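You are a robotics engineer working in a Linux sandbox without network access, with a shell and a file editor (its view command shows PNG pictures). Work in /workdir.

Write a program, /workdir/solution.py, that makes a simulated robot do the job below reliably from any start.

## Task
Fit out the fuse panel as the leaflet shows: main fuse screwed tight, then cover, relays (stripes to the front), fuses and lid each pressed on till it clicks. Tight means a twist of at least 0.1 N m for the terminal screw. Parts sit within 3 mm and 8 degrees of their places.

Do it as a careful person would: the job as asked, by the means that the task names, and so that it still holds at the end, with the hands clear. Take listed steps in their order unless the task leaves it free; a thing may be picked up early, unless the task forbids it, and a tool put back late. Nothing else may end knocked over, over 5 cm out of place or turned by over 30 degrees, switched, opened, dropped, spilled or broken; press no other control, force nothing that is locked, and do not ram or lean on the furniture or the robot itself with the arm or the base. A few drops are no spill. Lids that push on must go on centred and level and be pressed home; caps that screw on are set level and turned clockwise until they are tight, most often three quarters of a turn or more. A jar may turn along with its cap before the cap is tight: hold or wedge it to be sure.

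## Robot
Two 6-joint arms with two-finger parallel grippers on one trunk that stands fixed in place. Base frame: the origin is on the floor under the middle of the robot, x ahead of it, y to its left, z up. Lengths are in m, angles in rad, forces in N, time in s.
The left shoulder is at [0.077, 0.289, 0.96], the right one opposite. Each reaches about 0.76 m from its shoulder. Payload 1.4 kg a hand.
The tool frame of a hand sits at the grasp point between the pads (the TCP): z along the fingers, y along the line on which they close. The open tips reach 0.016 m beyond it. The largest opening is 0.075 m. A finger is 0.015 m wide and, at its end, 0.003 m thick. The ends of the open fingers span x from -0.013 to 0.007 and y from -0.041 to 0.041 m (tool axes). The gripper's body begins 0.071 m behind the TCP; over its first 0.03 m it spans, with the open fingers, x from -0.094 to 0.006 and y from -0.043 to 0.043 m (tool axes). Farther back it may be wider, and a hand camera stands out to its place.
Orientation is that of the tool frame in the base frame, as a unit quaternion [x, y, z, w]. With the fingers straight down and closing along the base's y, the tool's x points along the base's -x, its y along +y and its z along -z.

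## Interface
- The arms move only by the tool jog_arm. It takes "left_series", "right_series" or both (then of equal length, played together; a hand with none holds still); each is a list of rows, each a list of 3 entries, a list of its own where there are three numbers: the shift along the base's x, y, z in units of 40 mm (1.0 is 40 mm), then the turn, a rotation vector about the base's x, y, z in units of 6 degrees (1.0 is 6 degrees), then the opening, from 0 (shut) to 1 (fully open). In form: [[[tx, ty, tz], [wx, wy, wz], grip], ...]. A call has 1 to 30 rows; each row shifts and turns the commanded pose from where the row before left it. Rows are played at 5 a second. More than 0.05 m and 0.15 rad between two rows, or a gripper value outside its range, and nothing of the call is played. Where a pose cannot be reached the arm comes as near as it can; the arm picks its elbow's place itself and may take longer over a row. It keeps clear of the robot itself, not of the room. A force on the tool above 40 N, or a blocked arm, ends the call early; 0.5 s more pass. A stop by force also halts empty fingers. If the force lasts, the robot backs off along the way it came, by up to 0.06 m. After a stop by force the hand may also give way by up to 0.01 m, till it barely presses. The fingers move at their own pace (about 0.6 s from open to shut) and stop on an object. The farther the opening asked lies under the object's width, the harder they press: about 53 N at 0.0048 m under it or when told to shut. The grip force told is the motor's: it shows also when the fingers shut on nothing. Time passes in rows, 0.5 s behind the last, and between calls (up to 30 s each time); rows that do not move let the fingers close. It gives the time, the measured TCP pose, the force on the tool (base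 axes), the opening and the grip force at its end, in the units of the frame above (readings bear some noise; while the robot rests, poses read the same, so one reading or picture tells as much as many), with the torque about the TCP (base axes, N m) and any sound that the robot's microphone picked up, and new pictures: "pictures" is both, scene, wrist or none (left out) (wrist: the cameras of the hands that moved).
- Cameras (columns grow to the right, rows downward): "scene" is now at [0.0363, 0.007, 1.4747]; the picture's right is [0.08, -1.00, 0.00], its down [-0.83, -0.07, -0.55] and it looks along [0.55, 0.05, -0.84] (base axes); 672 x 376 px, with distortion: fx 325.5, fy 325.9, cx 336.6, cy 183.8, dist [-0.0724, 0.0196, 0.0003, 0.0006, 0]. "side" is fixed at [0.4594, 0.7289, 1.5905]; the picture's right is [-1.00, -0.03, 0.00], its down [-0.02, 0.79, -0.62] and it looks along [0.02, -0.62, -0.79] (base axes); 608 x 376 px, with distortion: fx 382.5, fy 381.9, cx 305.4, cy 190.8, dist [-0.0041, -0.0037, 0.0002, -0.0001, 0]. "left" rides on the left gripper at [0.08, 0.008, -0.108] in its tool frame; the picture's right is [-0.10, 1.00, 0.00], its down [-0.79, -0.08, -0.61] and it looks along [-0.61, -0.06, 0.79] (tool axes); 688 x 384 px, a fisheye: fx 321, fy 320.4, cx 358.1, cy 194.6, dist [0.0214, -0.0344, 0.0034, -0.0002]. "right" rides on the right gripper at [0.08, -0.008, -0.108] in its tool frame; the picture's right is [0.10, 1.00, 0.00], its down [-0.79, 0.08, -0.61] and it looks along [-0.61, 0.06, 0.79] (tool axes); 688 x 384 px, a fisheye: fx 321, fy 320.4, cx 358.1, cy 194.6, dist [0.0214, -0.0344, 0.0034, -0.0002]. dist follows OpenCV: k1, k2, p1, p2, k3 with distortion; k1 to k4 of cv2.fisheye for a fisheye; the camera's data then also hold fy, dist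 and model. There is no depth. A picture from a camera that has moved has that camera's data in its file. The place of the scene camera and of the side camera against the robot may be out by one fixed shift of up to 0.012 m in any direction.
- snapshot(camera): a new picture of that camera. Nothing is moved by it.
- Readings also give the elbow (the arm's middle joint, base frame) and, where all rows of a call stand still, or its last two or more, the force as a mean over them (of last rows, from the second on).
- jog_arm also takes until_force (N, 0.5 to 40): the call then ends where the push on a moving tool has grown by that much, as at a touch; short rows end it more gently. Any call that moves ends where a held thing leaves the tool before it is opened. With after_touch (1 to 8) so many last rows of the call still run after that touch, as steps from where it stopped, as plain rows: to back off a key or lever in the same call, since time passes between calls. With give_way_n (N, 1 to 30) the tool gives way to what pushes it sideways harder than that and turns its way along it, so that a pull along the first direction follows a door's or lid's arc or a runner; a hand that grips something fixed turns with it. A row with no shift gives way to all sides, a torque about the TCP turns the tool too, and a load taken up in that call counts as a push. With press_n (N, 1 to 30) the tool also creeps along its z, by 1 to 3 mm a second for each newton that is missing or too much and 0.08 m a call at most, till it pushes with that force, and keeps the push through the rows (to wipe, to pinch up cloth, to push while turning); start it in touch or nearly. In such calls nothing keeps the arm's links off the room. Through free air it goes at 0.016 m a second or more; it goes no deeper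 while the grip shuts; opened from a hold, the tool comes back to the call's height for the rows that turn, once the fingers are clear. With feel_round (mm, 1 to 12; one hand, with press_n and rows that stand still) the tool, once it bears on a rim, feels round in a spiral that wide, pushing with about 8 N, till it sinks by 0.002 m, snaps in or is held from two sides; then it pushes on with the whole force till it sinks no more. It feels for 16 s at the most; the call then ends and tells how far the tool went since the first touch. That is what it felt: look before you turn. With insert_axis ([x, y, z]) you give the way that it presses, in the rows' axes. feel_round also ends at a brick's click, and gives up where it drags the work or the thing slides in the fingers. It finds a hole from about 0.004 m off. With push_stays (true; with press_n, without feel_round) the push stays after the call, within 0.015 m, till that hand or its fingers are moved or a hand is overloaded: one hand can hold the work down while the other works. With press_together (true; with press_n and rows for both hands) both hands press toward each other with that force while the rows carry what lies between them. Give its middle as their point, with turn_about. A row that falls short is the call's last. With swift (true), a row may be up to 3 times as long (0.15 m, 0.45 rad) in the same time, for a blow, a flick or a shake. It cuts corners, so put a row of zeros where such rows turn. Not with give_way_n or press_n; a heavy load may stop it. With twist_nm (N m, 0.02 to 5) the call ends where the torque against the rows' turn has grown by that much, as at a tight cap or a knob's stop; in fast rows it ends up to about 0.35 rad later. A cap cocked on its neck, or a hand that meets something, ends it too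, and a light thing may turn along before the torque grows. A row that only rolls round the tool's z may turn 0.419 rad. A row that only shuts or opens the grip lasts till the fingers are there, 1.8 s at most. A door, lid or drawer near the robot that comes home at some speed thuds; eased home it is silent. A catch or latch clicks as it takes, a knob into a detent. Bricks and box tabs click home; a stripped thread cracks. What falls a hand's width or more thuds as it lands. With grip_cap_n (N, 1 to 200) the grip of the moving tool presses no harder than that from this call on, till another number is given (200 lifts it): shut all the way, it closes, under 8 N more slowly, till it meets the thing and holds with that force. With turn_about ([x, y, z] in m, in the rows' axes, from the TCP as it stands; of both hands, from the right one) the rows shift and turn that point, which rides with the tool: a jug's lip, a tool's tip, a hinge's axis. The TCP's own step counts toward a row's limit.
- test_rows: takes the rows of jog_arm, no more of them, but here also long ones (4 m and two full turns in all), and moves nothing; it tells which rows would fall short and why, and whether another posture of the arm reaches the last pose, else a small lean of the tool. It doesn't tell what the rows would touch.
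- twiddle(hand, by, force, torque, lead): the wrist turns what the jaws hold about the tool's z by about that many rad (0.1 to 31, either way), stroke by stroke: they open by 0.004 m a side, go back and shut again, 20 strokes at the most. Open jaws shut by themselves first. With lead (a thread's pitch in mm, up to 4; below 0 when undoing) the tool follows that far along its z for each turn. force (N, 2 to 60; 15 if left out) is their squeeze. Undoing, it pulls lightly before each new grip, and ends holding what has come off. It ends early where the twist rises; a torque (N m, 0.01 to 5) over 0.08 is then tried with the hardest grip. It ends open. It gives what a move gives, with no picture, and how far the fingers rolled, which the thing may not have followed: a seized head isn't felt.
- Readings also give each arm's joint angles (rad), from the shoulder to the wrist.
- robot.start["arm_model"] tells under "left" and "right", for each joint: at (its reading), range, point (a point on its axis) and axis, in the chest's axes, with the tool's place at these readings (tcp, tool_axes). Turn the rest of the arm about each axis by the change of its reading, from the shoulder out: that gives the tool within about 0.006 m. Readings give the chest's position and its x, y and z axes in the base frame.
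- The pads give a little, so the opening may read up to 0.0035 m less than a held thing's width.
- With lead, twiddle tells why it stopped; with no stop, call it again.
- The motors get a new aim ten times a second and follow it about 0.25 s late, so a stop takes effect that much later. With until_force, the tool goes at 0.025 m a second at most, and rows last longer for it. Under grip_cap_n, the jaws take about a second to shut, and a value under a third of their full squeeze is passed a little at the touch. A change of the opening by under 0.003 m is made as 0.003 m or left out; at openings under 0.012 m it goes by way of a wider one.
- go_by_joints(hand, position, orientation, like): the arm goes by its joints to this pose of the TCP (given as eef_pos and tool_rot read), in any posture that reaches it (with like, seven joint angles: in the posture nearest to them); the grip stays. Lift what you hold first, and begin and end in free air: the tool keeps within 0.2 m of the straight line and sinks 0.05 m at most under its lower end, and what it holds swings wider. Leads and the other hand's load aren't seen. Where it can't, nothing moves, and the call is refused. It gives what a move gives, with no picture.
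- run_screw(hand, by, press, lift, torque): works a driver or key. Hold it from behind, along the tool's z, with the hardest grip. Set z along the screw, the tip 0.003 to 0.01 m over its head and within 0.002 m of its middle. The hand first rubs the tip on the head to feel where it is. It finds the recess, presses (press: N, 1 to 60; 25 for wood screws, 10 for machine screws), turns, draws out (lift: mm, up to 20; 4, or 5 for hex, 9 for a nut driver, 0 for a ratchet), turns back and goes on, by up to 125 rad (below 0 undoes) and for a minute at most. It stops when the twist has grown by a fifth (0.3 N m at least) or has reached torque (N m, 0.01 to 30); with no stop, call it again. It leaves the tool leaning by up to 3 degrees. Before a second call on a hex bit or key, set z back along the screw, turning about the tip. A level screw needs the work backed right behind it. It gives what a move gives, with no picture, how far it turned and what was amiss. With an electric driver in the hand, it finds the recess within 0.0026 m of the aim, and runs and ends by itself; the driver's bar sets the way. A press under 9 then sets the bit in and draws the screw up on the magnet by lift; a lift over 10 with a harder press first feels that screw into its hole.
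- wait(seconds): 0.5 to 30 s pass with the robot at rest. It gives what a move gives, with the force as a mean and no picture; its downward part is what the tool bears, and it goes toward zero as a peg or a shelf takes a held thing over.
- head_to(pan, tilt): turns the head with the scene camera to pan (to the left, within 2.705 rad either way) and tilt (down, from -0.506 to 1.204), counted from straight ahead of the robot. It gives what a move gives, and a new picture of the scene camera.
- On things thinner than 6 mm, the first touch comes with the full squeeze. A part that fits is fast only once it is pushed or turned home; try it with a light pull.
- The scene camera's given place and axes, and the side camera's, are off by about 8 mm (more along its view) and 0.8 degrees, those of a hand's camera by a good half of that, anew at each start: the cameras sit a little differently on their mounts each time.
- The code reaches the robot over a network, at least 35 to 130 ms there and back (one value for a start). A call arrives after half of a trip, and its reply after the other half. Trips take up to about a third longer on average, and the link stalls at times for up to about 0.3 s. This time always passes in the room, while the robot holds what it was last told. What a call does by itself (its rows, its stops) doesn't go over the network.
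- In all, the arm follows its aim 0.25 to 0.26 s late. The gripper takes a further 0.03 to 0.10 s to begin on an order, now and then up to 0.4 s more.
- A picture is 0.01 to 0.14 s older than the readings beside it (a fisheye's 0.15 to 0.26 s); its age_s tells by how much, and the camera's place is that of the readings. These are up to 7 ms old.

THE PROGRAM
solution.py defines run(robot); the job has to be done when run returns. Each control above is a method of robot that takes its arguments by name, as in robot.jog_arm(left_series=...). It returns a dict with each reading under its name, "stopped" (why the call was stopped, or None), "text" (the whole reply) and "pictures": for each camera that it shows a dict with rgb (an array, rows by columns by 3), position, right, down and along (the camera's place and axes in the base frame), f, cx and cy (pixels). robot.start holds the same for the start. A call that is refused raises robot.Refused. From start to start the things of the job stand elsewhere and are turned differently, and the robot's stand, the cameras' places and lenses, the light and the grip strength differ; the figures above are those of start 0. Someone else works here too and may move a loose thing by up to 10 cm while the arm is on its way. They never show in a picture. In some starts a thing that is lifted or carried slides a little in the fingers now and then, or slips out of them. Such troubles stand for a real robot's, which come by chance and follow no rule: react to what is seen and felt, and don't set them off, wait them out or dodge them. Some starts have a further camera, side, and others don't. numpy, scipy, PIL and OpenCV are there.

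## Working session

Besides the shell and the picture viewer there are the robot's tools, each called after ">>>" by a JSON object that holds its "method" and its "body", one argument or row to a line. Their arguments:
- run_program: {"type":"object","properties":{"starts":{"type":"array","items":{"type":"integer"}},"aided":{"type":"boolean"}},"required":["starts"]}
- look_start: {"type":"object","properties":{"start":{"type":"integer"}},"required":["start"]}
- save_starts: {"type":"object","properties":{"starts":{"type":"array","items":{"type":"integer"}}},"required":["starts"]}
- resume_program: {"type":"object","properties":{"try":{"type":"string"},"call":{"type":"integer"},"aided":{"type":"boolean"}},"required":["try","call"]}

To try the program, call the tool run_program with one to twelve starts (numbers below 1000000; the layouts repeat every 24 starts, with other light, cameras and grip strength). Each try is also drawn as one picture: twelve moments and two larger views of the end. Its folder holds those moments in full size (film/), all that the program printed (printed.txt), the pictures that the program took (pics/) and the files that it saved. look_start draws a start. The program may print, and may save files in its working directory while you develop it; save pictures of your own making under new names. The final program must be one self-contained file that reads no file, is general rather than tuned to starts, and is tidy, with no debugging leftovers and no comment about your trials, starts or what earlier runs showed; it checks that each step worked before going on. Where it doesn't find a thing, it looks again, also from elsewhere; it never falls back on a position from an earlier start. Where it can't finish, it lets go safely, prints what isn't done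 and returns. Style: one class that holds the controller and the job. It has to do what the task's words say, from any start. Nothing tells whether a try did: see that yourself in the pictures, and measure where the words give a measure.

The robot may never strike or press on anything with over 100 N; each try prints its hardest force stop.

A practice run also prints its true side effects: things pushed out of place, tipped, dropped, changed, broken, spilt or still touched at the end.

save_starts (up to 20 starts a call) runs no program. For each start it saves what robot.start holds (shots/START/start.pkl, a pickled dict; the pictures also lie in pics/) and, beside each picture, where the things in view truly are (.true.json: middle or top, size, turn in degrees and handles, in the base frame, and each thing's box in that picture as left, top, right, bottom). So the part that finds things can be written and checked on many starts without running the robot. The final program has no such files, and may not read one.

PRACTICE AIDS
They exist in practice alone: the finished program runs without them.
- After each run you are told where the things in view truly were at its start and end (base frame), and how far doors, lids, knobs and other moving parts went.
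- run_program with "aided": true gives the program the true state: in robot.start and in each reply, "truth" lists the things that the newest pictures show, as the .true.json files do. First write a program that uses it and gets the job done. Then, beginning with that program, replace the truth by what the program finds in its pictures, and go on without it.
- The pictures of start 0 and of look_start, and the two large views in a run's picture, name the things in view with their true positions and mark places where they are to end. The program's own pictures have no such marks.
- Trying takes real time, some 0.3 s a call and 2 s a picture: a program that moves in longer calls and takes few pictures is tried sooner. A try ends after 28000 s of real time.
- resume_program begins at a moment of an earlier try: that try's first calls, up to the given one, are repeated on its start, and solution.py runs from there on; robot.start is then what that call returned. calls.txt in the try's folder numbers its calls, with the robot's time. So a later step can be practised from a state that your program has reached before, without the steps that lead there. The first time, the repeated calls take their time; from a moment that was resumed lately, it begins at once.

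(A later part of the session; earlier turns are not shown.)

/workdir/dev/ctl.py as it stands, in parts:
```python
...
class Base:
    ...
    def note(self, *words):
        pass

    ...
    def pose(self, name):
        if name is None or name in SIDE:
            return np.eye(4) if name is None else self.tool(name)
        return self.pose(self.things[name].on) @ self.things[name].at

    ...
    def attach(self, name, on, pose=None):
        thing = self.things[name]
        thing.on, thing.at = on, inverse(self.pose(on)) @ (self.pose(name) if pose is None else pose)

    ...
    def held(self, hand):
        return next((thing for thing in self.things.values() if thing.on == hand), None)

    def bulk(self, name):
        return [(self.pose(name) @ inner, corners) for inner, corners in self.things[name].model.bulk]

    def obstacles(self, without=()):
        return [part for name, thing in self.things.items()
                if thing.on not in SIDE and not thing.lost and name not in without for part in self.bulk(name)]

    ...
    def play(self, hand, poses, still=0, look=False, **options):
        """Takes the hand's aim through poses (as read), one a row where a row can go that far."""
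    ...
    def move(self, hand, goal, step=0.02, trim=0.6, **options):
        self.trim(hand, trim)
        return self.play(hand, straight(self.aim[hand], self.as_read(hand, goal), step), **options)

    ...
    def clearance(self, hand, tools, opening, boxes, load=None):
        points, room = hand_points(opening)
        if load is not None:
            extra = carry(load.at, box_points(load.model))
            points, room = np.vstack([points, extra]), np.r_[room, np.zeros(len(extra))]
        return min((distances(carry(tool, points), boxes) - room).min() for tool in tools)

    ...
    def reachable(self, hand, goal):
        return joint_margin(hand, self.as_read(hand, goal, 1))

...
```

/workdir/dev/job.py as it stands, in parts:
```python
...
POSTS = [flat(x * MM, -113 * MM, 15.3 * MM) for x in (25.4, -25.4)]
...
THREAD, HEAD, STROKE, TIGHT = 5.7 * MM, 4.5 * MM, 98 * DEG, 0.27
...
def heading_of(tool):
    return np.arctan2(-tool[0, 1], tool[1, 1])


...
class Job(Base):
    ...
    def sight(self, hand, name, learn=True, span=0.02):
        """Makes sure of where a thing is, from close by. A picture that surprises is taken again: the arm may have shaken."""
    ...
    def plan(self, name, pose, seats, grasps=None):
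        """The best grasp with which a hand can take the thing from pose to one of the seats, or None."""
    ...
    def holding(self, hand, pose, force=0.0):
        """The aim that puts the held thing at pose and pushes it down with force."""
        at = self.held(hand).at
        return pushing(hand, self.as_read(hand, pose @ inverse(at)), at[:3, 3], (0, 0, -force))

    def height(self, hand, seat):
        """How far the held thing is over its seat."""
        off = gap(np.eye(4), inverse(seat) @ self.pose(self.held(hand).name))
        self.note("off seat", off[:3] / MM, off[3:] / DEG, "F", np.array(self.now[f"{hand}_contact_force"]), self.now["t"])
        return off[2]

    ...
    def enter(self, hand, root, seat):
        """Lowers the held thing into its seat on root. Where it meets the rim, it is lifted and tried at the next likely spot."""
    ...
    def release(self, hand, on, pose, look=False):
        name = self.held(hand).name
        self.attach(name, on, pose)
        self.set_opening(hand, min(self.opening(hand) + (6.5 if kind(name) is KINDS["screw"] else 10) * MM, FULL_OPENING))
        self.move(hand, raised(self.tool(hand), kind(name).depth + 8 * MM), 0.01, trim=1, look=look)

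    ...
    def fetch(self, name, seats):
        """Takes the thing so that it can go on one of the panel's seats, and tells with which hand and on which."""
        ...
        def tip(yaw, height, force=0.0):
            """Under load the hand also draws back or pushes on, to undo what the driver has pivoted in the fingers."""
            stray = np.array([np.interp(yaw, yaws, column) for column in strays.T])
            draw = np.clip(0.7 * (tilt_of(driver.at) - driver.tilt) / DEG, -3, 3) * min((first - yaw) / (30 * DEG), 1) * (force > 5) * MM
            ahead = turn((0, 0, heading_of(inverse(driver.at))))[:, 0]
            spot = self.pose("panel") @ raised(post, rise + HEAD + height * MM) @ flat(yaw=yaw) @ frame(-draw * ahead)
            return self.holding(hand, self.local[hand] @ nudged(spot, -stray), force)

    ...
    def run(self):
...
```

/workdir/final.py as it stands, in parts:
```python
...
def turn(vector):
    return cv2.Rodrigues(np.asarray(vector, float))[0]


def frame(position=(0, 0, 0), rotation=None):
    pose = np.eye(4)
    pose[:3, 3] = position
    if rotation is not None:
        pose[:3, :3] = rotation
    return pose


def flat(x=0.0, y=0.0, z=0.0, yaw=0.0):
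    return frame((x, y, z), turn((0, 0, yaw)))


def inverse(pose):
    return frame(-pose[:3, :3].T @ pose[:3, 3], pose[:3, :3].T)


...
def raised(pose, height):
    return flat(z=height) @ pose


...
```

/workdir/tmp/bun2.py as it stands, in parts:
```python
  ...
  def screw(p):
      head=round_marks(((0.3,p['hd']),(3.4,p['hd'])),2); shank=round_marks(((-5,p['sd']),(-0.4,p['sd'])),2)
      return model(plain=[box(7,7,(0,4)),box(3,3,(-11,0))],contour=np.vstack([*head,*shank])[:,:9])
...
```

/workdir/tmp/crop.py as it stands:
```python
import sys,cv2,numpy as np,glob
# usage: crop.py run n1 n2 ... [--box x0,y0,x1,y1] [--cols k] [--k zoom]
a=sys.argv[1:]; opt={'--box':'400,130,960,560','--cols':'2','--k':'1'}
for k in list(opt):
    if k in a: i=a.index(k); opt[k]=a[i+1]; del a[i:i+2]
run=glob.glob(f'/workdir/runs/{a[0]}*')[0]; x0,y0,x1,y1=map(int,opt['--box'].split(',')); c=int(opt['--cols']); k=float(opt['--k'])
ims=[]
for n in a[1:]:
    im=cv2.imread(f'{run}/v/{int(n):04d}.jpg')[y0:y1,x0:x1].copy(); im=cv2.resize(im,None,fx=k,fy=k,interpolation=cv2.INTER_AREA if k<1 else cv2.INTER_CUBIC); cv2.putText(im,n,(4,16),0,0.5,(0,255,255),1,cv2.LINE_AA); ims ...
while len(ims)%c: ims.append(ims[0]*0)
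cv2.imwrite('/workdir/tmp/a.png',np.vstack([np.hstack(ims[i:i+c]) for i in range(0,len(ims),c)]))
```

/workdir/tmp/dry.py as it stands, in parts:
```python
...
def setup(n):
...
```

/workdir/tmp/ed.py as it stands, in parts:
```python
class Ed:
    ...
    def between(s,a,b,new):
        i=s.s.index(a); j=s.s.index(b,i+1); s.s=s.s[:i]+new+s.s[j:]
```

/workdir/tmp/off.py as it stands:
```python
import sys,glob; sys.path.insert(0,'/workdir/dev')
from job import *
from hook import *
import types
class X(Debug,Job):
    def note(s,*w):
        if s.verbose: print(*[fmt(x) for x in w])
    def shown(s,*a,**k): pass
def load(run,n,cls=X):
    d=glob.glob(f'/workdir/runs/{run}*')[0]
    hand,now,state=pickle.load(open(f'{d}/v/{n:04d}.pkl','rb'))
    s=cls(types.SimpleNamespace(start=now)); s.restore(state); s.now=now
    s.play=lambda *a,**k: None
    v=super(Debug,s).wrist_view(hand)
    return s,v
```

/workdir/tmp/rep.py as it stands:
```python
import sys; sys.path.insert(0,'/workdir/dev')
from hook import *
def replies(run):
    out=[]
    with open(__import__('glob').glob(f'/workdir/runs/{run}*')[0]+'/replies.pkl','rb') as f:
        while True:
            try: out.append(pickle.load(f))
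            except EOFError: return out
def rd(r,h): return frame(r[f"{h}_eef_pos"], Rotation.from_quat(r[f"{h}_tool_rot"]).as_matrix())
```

View /workdir/tmp/b.png

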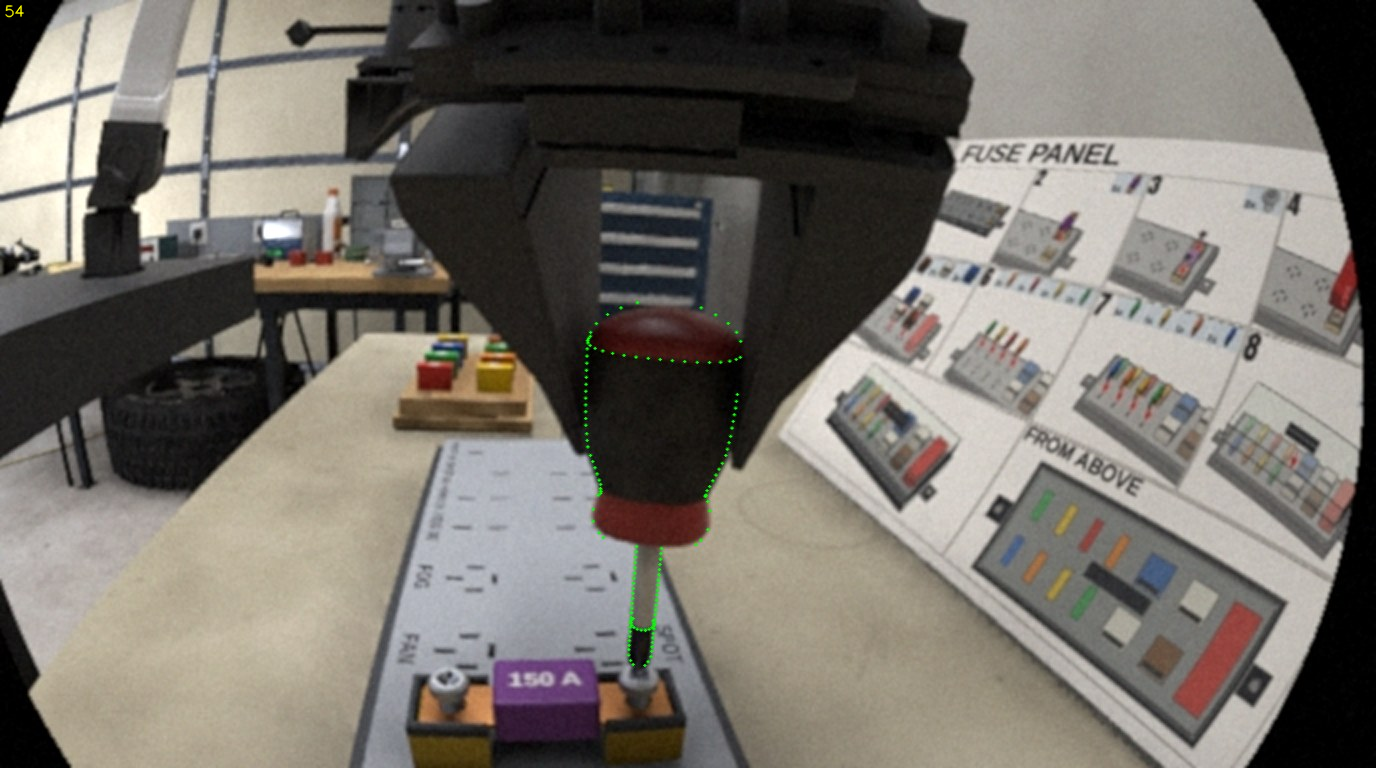

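View /workdir/tmp/a.png

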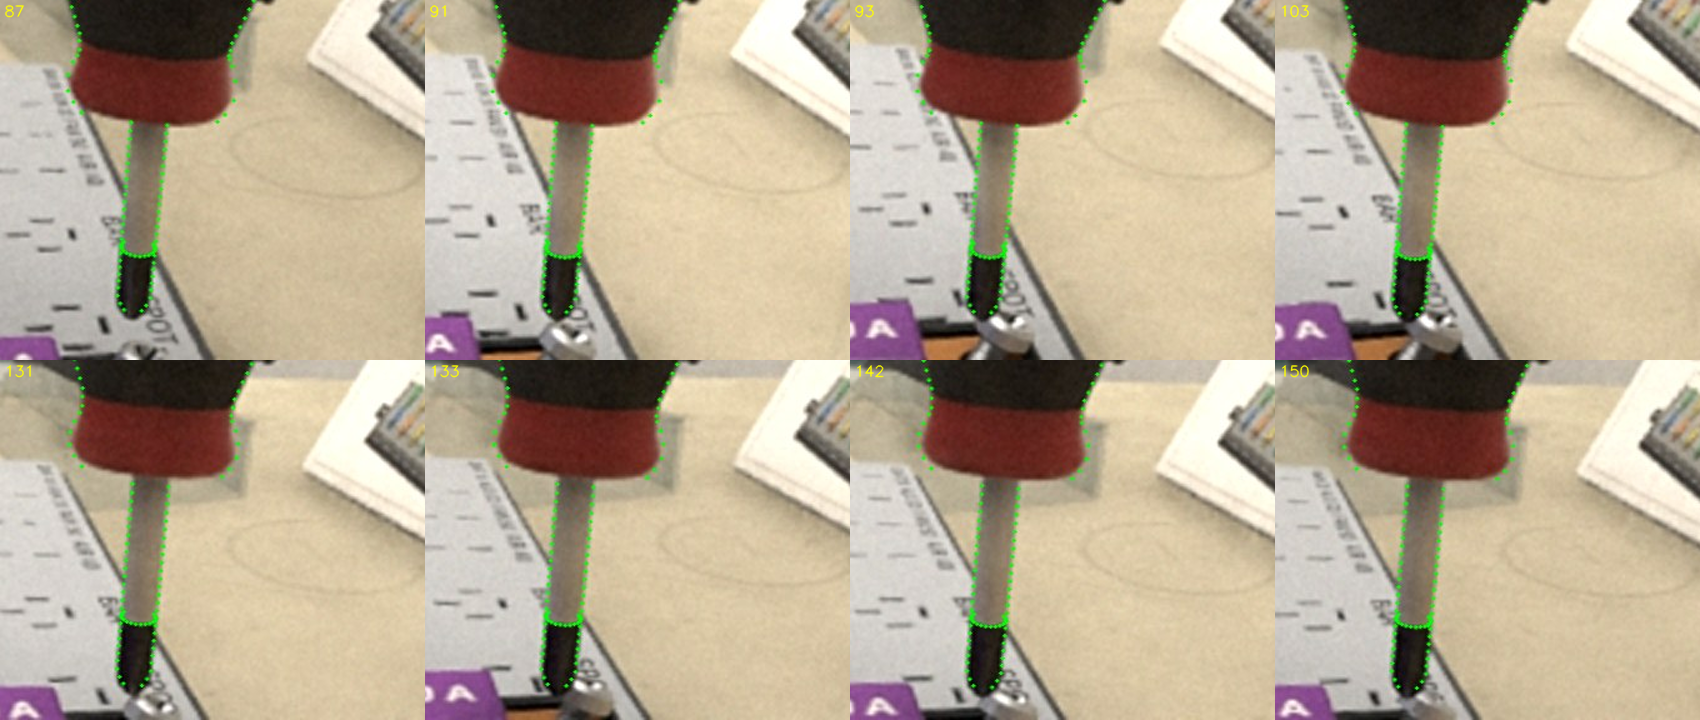

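```bash
cd /workdir; rm -f tmp/a.png tmp/b.png; python tmp/crop.py 057_start49 35 36 37 38 52 53 54 55 64 65 66 67 --box 560,400,860,620 --cols 4 --k 1.4; python tmp/cmd.py 057_start49 right 50 57 2>&1 | cut -c1-200 | tail -30; cat tmp/cmd.py
```

```text
50 2 106.4 read [ 715.00 -219.50  820.10] read-cmd [ 0.90 -0.63  1.14  0.02  0.01 -0.26] F [-0.90 -0.80  1.30] q [1.15 0.92 0.19] qc [1.15 0.93 0.19] [1.15 0.92]
51 5 108.2 read [ 716.50 -213.30  798.50] read-cmd [-0.37 -0.47  0.30  0.12  0.01  0.22] F [-2.80 -0.50 -0.40] q [1.19 0.93 0.14] qc [1.19 0.93 0.14] [1.19 0.93]
52 5 109.8 read [ 716.40 -212.60  789.10] read-cmd [-0.18  0.57  1.55 -0.21  0.04 -0.03] F [ 0.20 -0.70  0.20] q [1.21 0.94 0.11] qc [1.21 0.94 0.11] [1.21 0.94]
53 3 111.1 read [ 715.60 -214.60  786.60] read-cmd [-0.18  0.07 -0.03  0.13  0.32 -0.13] F [-2.80  0.60 -0.40] q [1.21 0.94 0.11] qc [1.21 0.95 0.10] [1.21 0.94]
54 3 112.4 read [ 716.20 -217.20  787.60] read-cmd [ 0.38  0.33 -0.81  0.02  0.13  0.08] F [-1.00  0.60  0.30] q [1.21 0.95 0.10] qc [1.20 0.96 0.09] [1.20 0.95]
55 3 113.7 read [ 713.40 -220.00  787.20] read-cmd [-0.64  0.09 -2.81 -0.05  0.28  0.09] F [ 4.00  0.50 -0.70] q [1.19 0.97 0.10] qc [1.19 0.97 0.09] [1.19 0.98]
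56 1 114.8 read [ 713.90 -220.80  789.30] read-cmd [-0.14 -0.71 -0.71  0.03 -0.23 -0.05] F [-1.60  0.40  0.30] q [1.19 0.99 0.08] qc [1.19 0.97 0.09] [1.19 0.98]
57 1 115.7 read [ 712.70 -220.60  787.20] read-cmd [-1.34 -0.51 -2.81  0.04 -0.07 -0.16] F [ 2.40  0.60 -0.20] q [1.19 0.99 0.07] qc [1.19 0.97 0.09] [1.19 0.99]
from rep import *
import sys,pickle,glob
def commanded(run):
    R=replies(run); cmd={}
    st=None
    for n,k,kw,r in R:
        for h in SIDE:
            rows=kw.get(h+'_series')
            if h not in cmd: cmd[h]=None
            if rows and cmd[h] is not None:
                for a,b,c in rows: cmd[h]=nudged(cmd[h],np.r_[np.array(a)*0.04,np.array(b)*6*DEG])
            if cmd[h] is None or (rows and r.get('stopped')): cmd[h]=rd(r,h)
        yield n,k,kw,r,dict(cmd)
if __name__=='__main__':
    run=sys.argv[1]; h=sys.argv[2]; a,b=int(sys.argv[3]),int(sys.argv[4])
    for n,k,kw,r,c in commanded(run):
        if a<=n<=b:
            T=rd(r,h); print(n,len(kw.get(h+'_series',[])),r['t'],'read',T[:3,3]*1e3,'read-cmd',gap(c[h],T)/([MM]*3+[DEG]*3),'F',np.array(r[h+'_contact_force']),'q',arm_joints(h,T)[1:4],'qc',arm_joints(h,c[h])[1:4],np.array(r[h+'_joint angles'])[[1,3]])
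```

View /workdir/tmp/a.png

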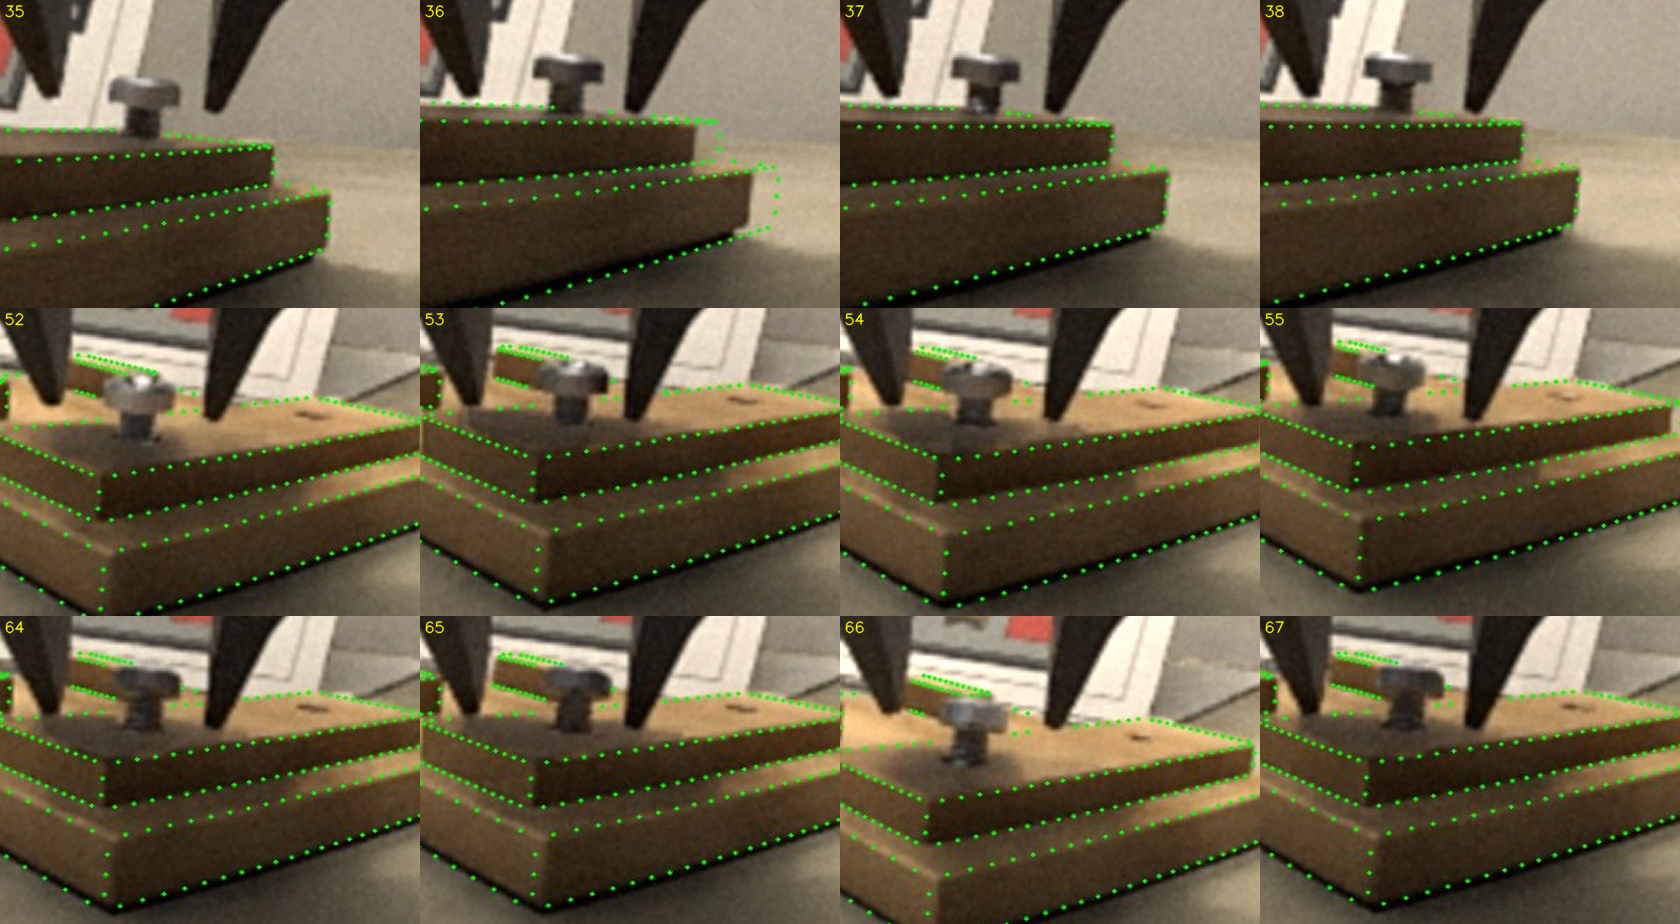

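```bash
cd /workdir; for d in runs/04* runs/05*; do [ -f $d/dbg.txt ] && grep -E "pick screw|start turn|hold screw" -A1 $d/dbg.txt | grep -E "pick screw|start turn|off seat|hold screw" | sed "s|^|$(basename $d) |" | cut -c1-150; done; cat tmp/dry.py
```

```text
044_start43 [38] pick screw 0 right tilt 50.00 heading 6.17 margin 0.42
044_start43 [42] hold screw 0 [ 1.92 -0.78 -0.03] [0.14 0.07 0.12]
044_start43 [47] start turn 0
044_start43 [48] off seat [ 1.30  1.48 -0.53] [ 0.68 -0.30 -0.13] F [ 0.40 -0.10  1.60] 114.60
044_start43 [50] pick screw 1 right tilt 45.00 heading 6.53 margin 0.55
044_start43 [54] hold screw 1 [-1.09  0.83 -0.71] [-0.03  0.13 -0.10]
044_start43 [59] start turn 56
044_start43 [60] off seat [-8.39  0.80 -3.46] [ -0.30   3.79 -54.67] F [-6.10 -0.40  5.40] 134.80
045_start43 [38] pick screw 0 right tilt 55.00 heading -8.83 margin 0.47
045_start43 [42] hold screw 0 [ 0.44 -0.75  0.48] [-0.01 -0.27 -0.15]
045_start43 [47] start turn 48
045_start43 [48] off seat [ 9.42  4.35 10.66] [  1.01  -2.14 -46.92] F [-4.20 -0.10  6.20] 116.70
045_start43 [50] pick screw 1 right tilt 45.00 heading 6.26 margin 0.50
045_start43 [54] hold screw 1 [-0.22 -0.03 -0.73] [-0.08  0.02 -0.15]
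045_start43 [59] start turn 24
045_start43 [60] off seat [0.16 4.69 5.15] [  1.55  -1.15 -24.25] F [-6.70 -2.20  5.10] 136.30
046_start43 [38] pick screw 0 right tilt 55.00 heading -8.83 margin 0.47
046_start43 [42] hold screw 0 [ 0.98 -0.43  0.04] [-0.27  0.04 -0.10]
046_start43 [47] start turn 40
046_start43 [48] off seat [ 1.36 -0.05 -1.00] [ -0.34  -0.18 -39.92] F [-2.90 -2.20  1.10] 116.80
046_start43 [50] pick screw 1 right tilt 45.00 heading 6.03 margin 0.52
046_start43 [54] hold screw 1 [0.22 0.33 0.56] [-0.11 -0.12  0.15]
046_start43 [59] start turn 24
046_start43 [60] off seat [0.89 3.05 2.88] [  0.97  -0.50 -23.80] F [-5.70 -2.60  2.00] 136.40
047_start43 [38] pick screw 0 right tilt 55.00 heading -8.83 margin 0.47
047_start43 [42] hold screw 0 [ 2.20 -1.29  0.00] [-0.01  0.10 -0.14]
047_start43 [47] start turn 24
047_start43 [48] off seat [ 0.59  2.30 -1.04] [  0.08  -0.04 -23.04] F [-0.40 -0.10  0.00] 117.90
047_start43 [50] pick screw 1 right tilt 45.00 heading 6.28 margin 0.52
047_start43 [54] hold screw 1 [ 0.21 -0.12 -0.21] [-0.04 -0.12 -0.02]
047_start43 [59] start turn 24
047_start43 [60] off seat [-0.29  3.50  1.41] [  0.94  -0.74 -24.08] F [-4.70 -2.20  2.10] 136.40
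049_start25 [43] pick screw 0 right tilt 60.00 heading -1.77 margin 0.47
049_start25 [47] hold screw 0 [ 0.77 -0.17 -0.46] [-0.10  0.18 -0.06]
049_start25 [52] start turn 0
049_start25 [53] off seat [0.44 1.09 0.14] [ 0.53 -0.11  0.03] F [-1.60 -0.90  1.40] 137.60
049_start25 [55] pick screw 1 right tilt 50.00 heading -2.36 margin 0.54
049_start25 [59] hold screw 1 [ 0.51  0.29 -0.02] [ 0.10 -0.13 -0.03]
049_start25 [128] start turn 56
049_start25 [129] off seat [-6.45 -3.59 -1.59] [ -2.44   0.97 -55.30] F [-4.90 -1.30  2.60] 318.50
051_start28 [32] pick screw 0 right tilt 50.00 heading 24.76 margin 0.54
051_start28 [36] hold screw 0 [-0.51 -0.59  1.35] [ 0.18 -0.31  0.10]
051_start28 [41] start turn 56
051_start28 [42] off seat [-1.22  1.54 -0.57] [ -0.00   0.37 -55.36] F [-0.90 -1.10  2.10] 97.20
051_start28 [44] pick screw 1 right tilt 40.00 heading 9.57 margin 0.55
051_start28 [48] hold screw 1 [0.04 0.59 1.16] [-0.01 -0.01 -0.23]
051_start28 [53] start turn 40
051_start28 [54] off seat [-0.31  0.66 -0.38] [  0.10   0.01 -39.72] F [-1.60 -2.20  1.40] 119.30
053_start51 [80] pick screw 0 right tilt 20.00 heading -31.35 margin 0.61
053_start51 [87] hold screw 0 [-1.41 -0.86 -0.39] [ 0.32 -0.08  0.41]
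053_start51 [92] start turn 40
053_start51 [93] off seat [0.16 2.21 0.06] [  0.35  -0.04 -39.37] F [-1.70 -1.80  0.30] 205.60
053_start51 [95] pick screw 1 right tilt 15.00 heading -31.27 margin 0.58
053_start51 [100] hold screw 1 [1.04 0.63 0.13] [-0.15  0.27 -0.25]
053_start51 [105] start turn 32
053_start51 [106] off seat [ 0.13  0.80 -0.82] [  0.03   0.17 -29.94] F [-0.90 -0.90  0.50] 228.50
054_start62 [23] pick screw 0 right tilt 30.00 heading -11.98 margin 0.69
054_start62 [27] hold screw 0 [ 1.32 -1.12 -0.03] [ 0.26 -0.33  0.03]
054_start62 [32] start turn 24
054_start62 [33] off seat [ 2.08  1.22 -0.79] [ -0.38  -0.31 -21.99] F [-2.60 -2.60 -3.00] 68.50
054_start62 [36] pick screw 1 right tilt 20.00 heading -11.95 margin 0.62
054_start62 [41] hold screw 1 [-0.15 -0.72  0.61] [-0.02  0.18 -0.25]
054_start62 [46] start turn 40
054_start62 [47] off seat [ 0.81  0.64 -0.97] [ -0.19   0.08 -38.83] F [-1.80 -2.10  1.60] 97.30
055_start45 [23] pick screw 0 right tilt 15.00 heading 12.50 margin 0.83
055_start45 [27] hold screw 0 [-0.85  1.05  0.57] [0.01 0.23 0.08]
055_start45 [32] start turn 40
055_start45 [33] off seat [ 0.16  0.57 -0.01] [ -0.01   0.14 -39.74] F [-2.50 -1.20  2.20] 73.40
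055_start45 [35] pick screw 1 right tilt 15.00 heading 12.19 margin 0.93
055_start45 [39] hold screw 1 [-0.11  0.68  0.99] [-0.04 -0.33  0.09]
055_start45 [44] start turn 16
055_start45 [45] off seat [ 0.54  0.28 -0.35] [ -0.05   0.18 -15.66] F [-0.70 -0.50  0.00] 96.40
056_start32 [25] pick screw 0 right tilt 15.00 heading -13.44 margin 0.46
056_start32 [30] hold screw 0 [0.65 0.44 0.21] [-0.06 -0.21 -0.15]
056_start32 [35] start turn 56
056_start32 [36] off seat [ 0.46  0.81 -0.04] [  0.12   0.08 -54.73] F [ 0.90 -1.20  5.10] 77.90
056_start32 [38] pick screw 1 right tilt 15.00 heading -13.60 margin 0.60
056_start32 [42] hold screw 1 [ 0.76  0.60 -0.02] [ 0.01 -0.11  0.09]
056_start32 [47] start turn 24
056_start32 [48] off seat [ 0.09  1.15 -0.55] [ -0.01  -0.09 -23.13] F [-1.70 -2.40  1.90] 99.10
057_start49 [32] pick screw 0 right tilt 59.00 heading 12.96 margin 0.38
057_start49 [39] hold screw 0 [1.61 0.16 0.35] [-0.00  0.23 -0.18]
057_start49 [45] start turn 0
057_start49 [46] off seat [ 1.67 -0.40  2.36] [-0.27 -0.77 -0.43] F [-5.50 -0.50  4.80] 98.00
057_start49 [48] pick screw 1 right tilt 50.00 heading 28.21 margin 0.47
057_start49 [60] pick screw 1 right tilt 50.00 heading 28.46 margin 0.49
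057_start49 [68] hold screw 1 [1.53 0.83 0.87] [-0.11  0.07  0.09]
057_start49 [73] start turn 0
057_start49 [74] off seat [ 0.22 -0.22  0.08] [-0.06 -0.13 -0.14] F [-4.60  0.10  4.30] 152.10
from off import *
import sys,time
L=pickle.load(open('layouts.pkl','rb'))
def mean_pose(T,word,z,dyaw=90,off=(0,0)):
    t=[t for t in T if word(t['name'])]
    return t
def setup(n):
    st=pickle.load(open(f'../shots/{n}/start.pkl','rb')); s=X(SimpleNamespace(start=st)); s.verbose=False
    s.errors={h:np.zeros(18) for h in SIDE}; s.learnt=set(SIDE)
    T=L[n]['truth']; at=L[n]['at']
    def one(name): return next((t for t in T if t['name']==name),None)
    fs=np.mean([t['centre'][:2] for t in T if t['name'].endswith(' fuse') and t['name']!='main fuse'],0)-at['fuse rack'][:2,3]
    rs=np.mean([t['centre'][:2] for t in T if t['name'].endswith('relay')],0)-at['relay rack'][:2,3]
    ms=np.array(one('main fuse')['centre'][:2])-at['tray'][:2,3]
    for k,a in at.items():
        o={'fuse rack':fs,'relay rack':rs,'lid':fs,'screwdriver':rs}.get(k,(fs+rs+ms)/3)
        s.things['stand' if k=='screwdriver' else k].at=flat(*o)@a
    miss=[]
    for name,key in (('cover','terminal cover'),('lid','fuse panel lid'),('stand','stubby screwdriver'),('tray','main fuse')):
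        t=one(key)
        if t: s.things[name].at=flat(*t['centre'][:2],TABLE,wrap((t['yaw']+90+(16.7 if name=='stand' else 0))*DEG,np.pi))
    if n==18: s.things['panel'].at=flat(0.51,0.02,PLATE); s.things['leaflet'].at=flat(0.73,0,TABLE); s.things['stand'].at=flat(0.45,-0.38,TABLE)
    if n==21: s.things['panel'].at=flat(0.465,-0.02,PLATE); s.things['leaflet'].at=flat(0.70,0,TABLE)
    if n in (15,21,23): s.things['lid'].at=flat(s.things['panel'].at[0,3]+0.09,s.things['panel'].at[1,3]+0.34,TABLE)
    if n in (14,15): s.things['leaflet'].at=flat(0.235)@s.things['panel'].at@flat(z=-0.03)
    for t in s.things.values(): t.found=True
    return s,miss
def topview(s,hands=(),k=0.55):
    im=np.full((int(700*k),int(1200*k),3),235,np.uint8)
    def px(P): P=np.atleast_2d(P); return np.round(np.c_[(0.6-P[:,1])*1000*k,(0.95-P[:,0])*1000*k]).astype(np.int32)
    for h in SIDE:
        for r in (0.5,0.6,0.7): cv2.circle(im,tuple(px(arm_base(h))[0].tolist()),int(r*1000*k),(200,200,200),1)
    for pose,c in s.obstacles():
        cv2.polylines(im,[cv2.convexHull(px(carry(pose,np.array(np.meshgrid(*c.T)).reshape(3,-1).T)))],True,(0,0,0),1)
    for T,o,col in hands:
        for p in px(carry(T,hand_points(o)[0])): cv2.circle(im,tuple(p.tolist()),1,col,-1)
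    return im
if __name__=='__main__':
  for n in map(int,sys.argv[1:]) if len(sys.argv)>1 else range(24):
    s,miss=setup(n); out=[]; t0=time.time()
    def fetch(name,seats):
        seats=[s.pose('panel')@x for x in seats]; p=s.plan(name,s.pose(name),seats); tag=''
        if not p:
            q=s.plan_stopover(name,seats)
            if q: s.attach(name,q.holder,q.seat); p=s.plan(name,s.pose(name),seats); tag=f'*[{q.tilt/DEG:.0f},{q.skew/DEG:.0f},m{q.margin:.2f},{q.seat[0,3]:.2f},{q.seat[1,3]:.2f}]'
        out.append(f'{name[0]}{tag}{p.hand[0].upper()}{p.tilt/DEG:.0f}'+(f'(m{mm:.2f})' if (mm:=min(p.margin,s.reachable(p.hand,p.seat@p.hold)))<0.16 else '') if p else f'!!{name}({len(list(s.grasps(name,s.pose(name))))})')
        s.attach(name,'panel',p.seat if p else seats[0]); s.things[name].fast=True
    s.click_in=fetch
    fetch("main fuse", [flat(0, -113 * MM, 14.3 * MM, yaw) for yaw in (0, np.pi)])
    for k,post in enumerate(POSTS): fetch(f'screw {k}',[raised(post, THREAD) @ flat(yaw=yaw * DEG) for yaw in range(0, 360, 15)])
    s.things['stand'].found=True
    s.pick=lambda name,p: setattr(s.things['driver'],'lost',True) or out.append(f'D{p.hand[0].upper()}{p.tilt/DEG:.0f}:'+'/'.join(f'{np.ptp(s.stroke_room(p.hand,inverse(p.grasp),post))/DEG:.0f}' for post in POSTS))
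    try: s.fetch_driver()
    except Trouble as e:
        if not s.things['driver'].lost: out.append('!!driver')
    for k,(label,f) in enumerate(s.steps()):
        if k>=7: f()
    print(n,' '.join(out),miss,f'{time.time()-t0:.0f}s',flush=True)
```

```bash
cd /workdir; cat > tmp/e2.py <<'EOF'
import sys; sys.path.insert(0,'/workdir/tmp')
from ed import Ed
with Ed('dev/ctl.py') as e:
    e('enumerate((22, -22))','enumerate((-22, 22))')
with Ed('dev/job.py') as e:
    e('''        """Brings the open fingers, as the camera shows them, evenly round a thing that one of them alone would tip."""
''','''        """Brings the open fingers, as the camera shows them, evenly round a thing that one of them alone would tip.
        Each correction comes down from above: so the joints' friction always acts alike, and the tips drag nothing."""
''')
    e('''            off = gap(self.tool(hand), self.pose(name) @ grasp)[:3] @ turn((0, 0, heading_of(self.tool(hand))))
            self.note("centre", off / MM)
            if count == 3 or (np.abs(off) < np.array([1.2, 0.7, 0.9]) * MM).all():
                return
            self.move(hand, self.pose(name) @ grasp, trim=1, still=2, look=True)
''','''            off = gap(self.tool(hand), self.pose(name) @ grasp)[:3]
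            self.note("centre", off @ turn((0, 0, heading_of(self.tool(hand)))) / MM)
            if count == 3 or (np.abs(off @ turn((0, 0, heading_of(self.tool(hand))))) < np.array([1.3, 0.8, 1.0]) * MM).all():
                return
            aim = frame(0.85 * off) @ self.aim[hand]
            self.play(hand, [raised(aim, height * MM) for height in (9, 9, 6, 3, 0)], look=True)
''')
    e.between('''    def start_screw(self, name, post):''','''        self.height(hand, place)
        self.release(hand, "panel", place, look=True)
        self.sight(hand, "panel")
        rise''','''    def first_turn(self, hand, seats):
        """Of seats that lie all round, clockwise, the few in a row through which the hand can best turn the held screw."""
        boxes, ease = self.obstacles(), []
        for seat in seats:
            tool = self.pose("panel") @ seat @ inverse(self.held(hand).at)
            margin = min(self.reachable(hand, raised(tool, lift)) for lift in (0, 0.03))
            ease.append(min(margin / 0.4, 1 + margin / 20, self.clearance(hand, [tool], 0.016, self.bulk("main fuse")) / (5 * MM),
                            1 + self.clearance(hand, [tool], 0.016, boxes) / (2.5 * MM)))
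        runs = [np.minimum.accumulate(np.roll(ease, -k)[:5]) for k in range(len(seats))]
        first = np.argmax([4 * run[0] + run.clip(0).sum() for run in runs])
        return (2 * seats)[first:first + max((runs[first] > 0.2).sum(), 1)]

    def start_screw(self, name, post):
        seats = [raised(post, THREAD) @ flat(yaw=-yaw * DEG) for yaw in range(0, 360, 10)]
        hand, _ = self.fetch(name, seats)
        seats = self.first_turn(hand, seats)
        place = self.enter(hand, "panel", seats[0])
        self.note("start turn", len(seats) * 10 - 10, "heading", heading_of(self.tool(hand)) / DEG)
        rows = [(seats[0], 1), (seats[0], -1)] + [(seat, -1.5) for seat in seats[1:]]
        self.play(hand, [self.holding(hand, raised(self.pose("panel") @ seat, height * MM)) for seat, height in rows], 1)
''')
EOF
cat tmp/ed.py; python tmp/e2.py; sed -n '/def first_turn/,/def stroke_room/p' dev/job.py
cat > tmp/dry4.py <<'EOF'
from dry import *
for n in map(int,sys.argv[1:]) if len(sys.argv)>1 else range(24):
    s,miss=setup(n); out=[]; t0=time.time()
    s.attach('main fuse','panel',s.pose('panel')@flat(0,-113*MM,14.3*MM))
    for k,post in enumerate(POSTS):
        name=f'screw {k}'; seats=[raised(post, THREAD) @ flat(yaw=-yaw * DEG) for yaw in range(0, 360, 10)]
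        p=s.plan(name,s.pose(name),[s.pose('panel')@x for x in seats])
        if not p: out.append('!!'+name); continue
        th=s.things[name]; th.on=p.hand
        for deep in(0,1.5):
            th.at=inverse(raised(p.hold,-deep*MM)); S=s.first_turn(p.hand,seats); T=s.pose('panel')@S[0]@inverse(th.at)
            out.append(f'[{k} t{p.tilt/DEG:.0f} h{heading_of(T)/DEG:.0f} turn{len(S)*10-10} m{s.reachable(p.hand,T):.2f} c{s.clearance(p.hand,[T],0.016,s.bulk("main fuse"))/MM:.1f}]')
        th.on='panel'; th.at=S[0]
    print(n,*out,f'{time.time()-t0:.0f}s',flush=True)
EOF
cd tmp; python dry4.py
```

```text
class Ed:
    def __init__(s,p): s.p='/workdir/'+p; s.s=open(s.p).read()
    def __enter__(s): return s
    def __exit__(s,*a):
        if a[0] is None: open(s.p,'w').write(s.s)
    def __call__(s,a,b,n=1):
        assert s.s.count(a)>=1,('MISSING',a)
        assert n==0 or s.s.count(a)==n,('COUNT',s.s.count(a),a)
        s.s=s.s.replace(a,b)
    def between(s,a,b,new):
        i=s.s.index(a); j=s.s.index(b,i+1); s.s=s.s[:i]+new+s.s[j:]
    def first_turn(self, hand, seats):
        """Of seats that lie all round, clockwise, the few in a row through which the hand can best turn the held screw."""
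        boxes, ease = self.obstacles(), []
        for seat in seats:
            tool = self.pose("panel") @ seat @ inverse(self.held(hand).at)
            margin = min(self.reachable(hand, raised(tool, lift)) for lift in (0, 0.03))
            ease.append(min(margin / 0.4, 1 + margin / 20, self.clearance(hand, [tool], 0.016, self.bulk("main fuse")) / (5 * MM),
                            1 + self.clearance(hand, [tool], 0.016, boxes) / (2.5 * MM)))
        runs = [np.minimum.accumulate(np.roll(ease, -k)[:5]) for k in range(len(seats))]
        first = np.argmax([4 * run[0] + run.clip(0).sum() for run in runs])
        return (2 * seats)[first:first + max((runs[first] > 0.2).sum(), 1)]

    def start_screw(self, name, post):
        seats = [raised(post, THREAD) @ flat(yaw=-yaw * DEG) for yaw in range(0, 360, 10)]
        hand, _ = self.fetch(name, seats)
        seats = self.first_turn(hand, seats)
        place = self.enter(hand, "panel", seats[0])
        self.note("start turn", len(seats) * 10 - 10, "heading", heading_of(self.tool(hand)) / DEG)
        rows = [(seats[0], 1), (seats[0], -1)] + [(seat, -1.5) for seat in seats[1:]]
        self.play(hand, [self.holding(hand, raised(self.pose("panel") @ seat, height * MM)) for seat, height in rows], 1)
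        self.height(hand, place)
        self.release(hand, "panel", place, look=True)
        self.sight(hand, "panel")
        rise = self.seen_rise(hand, post)
        if rise is not None and rise < 2 * MM:
            raise Trouble(f"the {name} does not stand in its post")

    def stroke_room(self, hand, at, post):
0 [0 t35 h10 turn30 m0.72 c2.8] [0 t35 h10 turn30 m0.72 c1.3] [1 t40 h-0 turn20 m1.12 c2.8] [1 t40 h10 turn20 m1.18 c1.2] 2s
1 [0 t53 h5 turn10 m1.05 c2.5] [0 t53 h5 turn10 m1.05 c1.0] [1 t59 h10 turn40 m0.93 c2.8] [1 t59 h20 turn40 m0.90 c1.3] 2s
2 [0 t25 h10 turn30 m0.91 c2.8] [0 t25 h20 turn40 m0.92 c1.3] [1 t35 h-0 turn10 m1.17 c2.8] [1 t35 h10 turn20 m1.13 c1.2] 2s
3 [0 t20 h10 turn30 m0.72 c2.8] [0 t20 h10 turn20 m0.73 c1.3] [1 t15 h-0 turn10 m0.71 c2.8] [1 t15 h-0 turn10 m0.71 c1.3] 4s
4 [0 t40 h10 turn30 m0.89 c2.8] [0 t40 h10 turn20 m0.89 c1.3] [1 t50 h10 turn30 m1.18 c2.8] [1 t50 h10 turn20 m1.18 c1.3] 2s
5 [0 t30 h10 turn30 m0.84 c2.8] [0 t30 h20 turn40 m0.85 c1.3] [1 t40 h-0 turn20 m1.19 c2.8] [1 t40 h10 turn20 m1.16 c1.2] 2s
6 [0 t20 h10 turn30 m0.72 c2.8] [0 t20 h10 turn20 m0.72 c1.3] [1 t30 h-0 turn10 m1.14 c2.8] [1 t30 h10 turn20 m1.20 c1.3] 3s
7 [0 t30 h12 turn30 m0.83 c2.8] [0 t30 h22 turn40 m0.82 c1.3] [1 t40 h7 turn20 m1.18 c2.3] [1 t40 h7 turn10 m1.17 c1.3] 2s
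8 [0 t15 h10 turn40 m0.73 c2.8] [0 t15 h20 turn40 m0.74 c1.3] [1 t15 h-0 turn10 m0.83 c2.8] [1 t15 h-0 turn10 m0.84 c1.3] 3s
9 [0 t40 h10 turn20 m0.67 c2.8] [0 t40 h10 turn20 m0.67 c1.3] [1 t35 h-0 turn10 m0.78 c2.8] [1 t35 h10 turn20 m0.86 c1.2] 2s
10 [0 t25 h10 turn30 m0.71 c2.8] [0 t25 h20 turn40 m0.74 c1.3] [1 t25 h-0 turn10 m0.91 c2.8] [1 t25 h10 turn20 m0.96 c1.3] 3s
11 [0 t20 h10 turn30 m0.71 c2.8] [0 t20 h10 turn20 m0.71 c1.3] [1 t30 h-0 turn10 m1.14 c2.8] [1 t30 h10 turn20 m1.19 c1.3] 2s
12 [0 t40 h10 turn30 m0.90 c2.8] [0 t40 h10 turn20 m0.90 c1.3] [1 t50 h10 turn30 m1.17 c2.8] [1 t50 h10 turn20 m1.17 c1.3] 2s
13 [0 t40 h10 turn30 m1.13 c2.8] [0 t40 h10 turn20 m1.13 c1.3] [1 t50 h10 turn30 m0.97 c2.8] [1 t50 h10 turn20 m0.97 c1.3] 2s
14 [0 t35 h10 turn30 m0.71 c2.8] [0 t35 h10 turn30 m0.71 c1.3] [1 t30 h-0 turn10 m0.85 c2.8] [1 t30 h10 turn20 m0.90 c1.3] 3s
15 [0 t30 h13 turn20 m0.54 c2.6] [0 t30 h13 turn20 m0.54 c1.3] [1 t30 h-2 turn10 m0.85 c2.8] [1 t30 h8 turn20 m0.91 c1.3] 2s
16 [0 t15 h10 turn40 m0.73 c2.8] [0 t15 h20 turn40 m0.74 c1.3] [1 t25 h-0 turn10 m1.09 c2.8] [1 t25 h10 turn20 m1.13 c1.3] 3s
17 [0 t20 h10 turn30 m0.76 c2.8] [0 t20 h10 turn20 m0.77 c1.3] [1 t30 h-0 turn10 m1.16 c2.8] [1 t30 h10 turn20 m1.21 c1.3] 3s
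18 [0 t20 h10 turn30 m0.74 c2.8] [0 t20 h10 turn20 m0.74 c1.3] [1 t20 h10 turn20 m0.89 c2.5] [1 t20 h10 turn20 m0.89 c1.3] 3s
19 [0 t50 h5 turn10 m0.80 c2.8] [0 t50 h5 turn10 m0.81 c1.3] [1 t57 h10 turn40 m1.09 c2.8] [1 t57 h20 turn40 m1.04 c1.3] 2s
20 [0 t25 h10 turn30 m0.93 c2.8] [0 t25 h20 turn40 m0.95 c1.3] [1 t35 h-0 turn10 m1.15 c2.8] [1 t35 h10 turn20 m1.11 c1.2] 2s
21 [0 t15 h10 turn40 m0.77 c2.8] [0 t15 h20 turn40 m0.78 c1.3] [1 t15 h-0 turn10 m0.87 c2.8] [1 t15 h-0 turn10 m0.88 c1.3] 3s
22 [0 t20 h10 turn30 m0.73 c2.8] [0 t20 h10 turn20 m0.73 c1.3] [1 t30 h-0 turn10 m1.14 c2.8] [1 t30 h10 turn20 m1.20 c1.3] 2s
23 [0 t20 h10 turn30 m0.74 c2.8] [0 t20 h10 turn20 m0.74 c1.3] [1 t25 h-0 turn10 m1.01 c2.8] [1 t25 h10 turn20 m1.05 c1.3] 3s
```

```bash
cd /workdir; sed -i 's/0.016, self.bulk("main fuse")) \/ (5 \* MM)/0.016, self.bulk("main fuse")[:1]) \/ (5 * MM)/' dev/job.py; sed -i 's/s.bulk("main fuse"))/s.bulk("main fuse")[:1])/' tmp/dry4.py; cd tmp; python dry4.py
```

```text
0 [0 t35 h-0 turn20 m0.66 c4.5] [0 t35 h-0 turn20 m0.66 c3.9] [1 t40 h-0 turn20 m1.12 c3.1] [1 t40 h-0 turn10 m1.12 c2.9] 3s
1 [0 t53 h5 turn10 m1.05 c2.5] [0 t53 h5 turn10 m1.05 c1.0] [1 t59 h-0 turn30 m0.99 c4.9] [1 t59 h-0 turn20 m0.99 c4.0] 3s
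2 [0 t25 h-0 turn20 m0.88 c5.1] [0 t25 h-0 turn20 m0.88 c4.3] [1 t35 h-0 turn10 m1.17 c2.9] [1 t35 h-0 turn10 m1.17 c2.9] 3s
3 [0 t20 h-0 turn20 m0.70 c4.6] [0 t20 h-0 turn10 m0.71 c4.2] [1 t15 h-0 turn10 m0.71 c3.0] [1 t15 h-0 turn10 m0.71 c1.9] 5s
4 [0 t40 h-0 turn20 m0.83 c4.1] [0 t40 h-0 turn10 m0.83 c3.6] [1 t50 h-0 turn20 m1.03 c4.0] [1 t50 h-0 turn10 m1.03 c3.3] 3s
5 [0 t30 h-0 turn20 m0.82 c4.9] [0 t30 h-0 turn20 m0.82 c4.1] [1 t40 h-0 turn20 m1.19 c3.1] [1 t40 h-0 turn10 m1.19 c2.9] 3s
6 [0 t20 h-0 turn20 m0.70 c4.6] [0 t20 h-0 turn10 m0.70 c4.2] [1 t30 h-0 turn10 m1.14 c3.1] [1 t30 h-0 turn10 m1.15 c3.1] 3s
7 [0 t30 h2 turn20 m0.81 c4.9] [0 t30 h2 turn20 m0.81 c4.1] [1 t40 h7 turn20 m1.18 c2.3] [1 t40 h7 turn10 m1.17 c2.1] 3s
8 [0 t15 h-0 turn30 m0.71 c5.3] [0 t15 h-0 turn20 m0.71 c5.2] [1 t15 h-0 turn10 m0.83 c3.0] [1 t15 h-0 turn10 m0.84 c1.9] 4s
9 [0 t40 h-0 turn10 m0.58 c4.1] [0 t40 h-0 turn10 m0.58 c3.6] [1 t35 h-0 turn10 m0.78 c2.9] [1 t35 h-0 turn10 m0.79 c2.9] 3s
10 [0 t25 h-0 turn20 m0.67 c5.1] [0 t25 h-0 turn20 m0.67 c4.3] [1 t25 h-0 turn10 m0.91 c3.6] [1 t25 h-0 turn10 m0.91 c3.6] 3s
11 [0 t20 h-0 turn20 m0.69 c4.6] [0 t20 h-0 turn10 m0.69 c4.2] [1 t30 h-0 turn10 m1.14 c3.1] [1 t30 h-0 turn10 m1.15 c3.1] 2s
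12 [0 t40 h-0 turn20 m0.83 c4.1] [0 t40 h-0 turn10 m0.83 c3.6] [1 t50 h-0 turn20 m1.03 c4.0] [1 t50 h-0 turn10 m1.03 c3.3] 2s
13 [0 t40 h-0 turn20 m1.10 c4.1] [0 t40 h-0 turn10 m1.10 c3.6] [1 t50 h-0 turn20 m1.00 c4.0] [1 t50 h-0 turn10 m1.00 c3.3] 2s
14 [0 t35 h-0 turn20 m0.65 c4.5] [0 t35 h-0 turn20 m0.65 c3.9] [1 t30 h-0 turn10 m0.85 c3.1] [1 t30 h-0 turn10 m0.85 c3.1] 3s
15 [0 t30 h3 turn10 m0.46 c4.4] [0 t30 h3 turn10 m0.46 c3.5] [1 t30 h-2 turn10 m0.85 c3.1] [1 t30 h-2 turn10 m0.85 c3.1] 2s
16 [0 t15 h-0 turn30 m0.71 c5.3] [0 t15 h-0 turn20 m0.72 c5.2] [1 t25 h-0 turn10 m1.09 c3.6] [1 t25 h-0 turn10 m1.10 c3.6] 2s
17 [0 t20 h-0 turn20 m0.73 c4.6] [0 t20 h-0 turn10 m0.74 c4.2] [1 t30 h-0 turn10 m1.16 c3.1] [1 t30 h-0 turn10 m1.17 c3.1] 2s
18 [0 t20 h-0 turn20 m0.71 c4.6] [0 t20 h-0 turn10 m0.71 c4.2] [1 t20 h-0 turn10 m0.85 c4.2] [1 t20 h-0 turn10 m0.86 c3.3] 3s
19 [0 t50 h5 turn10 m0.80 c2.9] [0 t50 h5 turn10 m0.81 c1.6] [1 t57 h-0 turn30 m1.02 c4.8] [1 t57 h-0 turn20 m1.02 c3.9] 2s
20 [0 t25 h-0 turn20 m0.89 c5.1] [0 t25 h-0 turn20 m0.90 c4.3] [1 t35 h-0 turn10 m1.15 c2.9] [1 t35 h-0 turn10 m1.15 c2.9] 2s
21 [0 t15 h-0 turn30 m0.75 c5.3] [0 t15 h-0 turn20 m0.76 c5.2] [1 t15 h-0 turn10 m0.87 c3.0] [1 t15 h-0 turn10 m0.88 c1.9] 3s
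22 [0 t20 h-0 turn20 m0.70 c4.6] [0 t20 h-0 turn10 m0.71 c4.2] [1 t30 h-0 turn10 m1.14 c3.1] [1 t30 h-0 turn10 m1.15 c3.1] 2s
23 [0 t20 h-0 turn20 m0.71 c4.6] [0 t20 h-0 turn10 m0.72 c4.2] [1 t25 h-0 turn10 m1.01 c3.6] [1 t25 h-0 turn10 m1.01 c3.6] 3s
```

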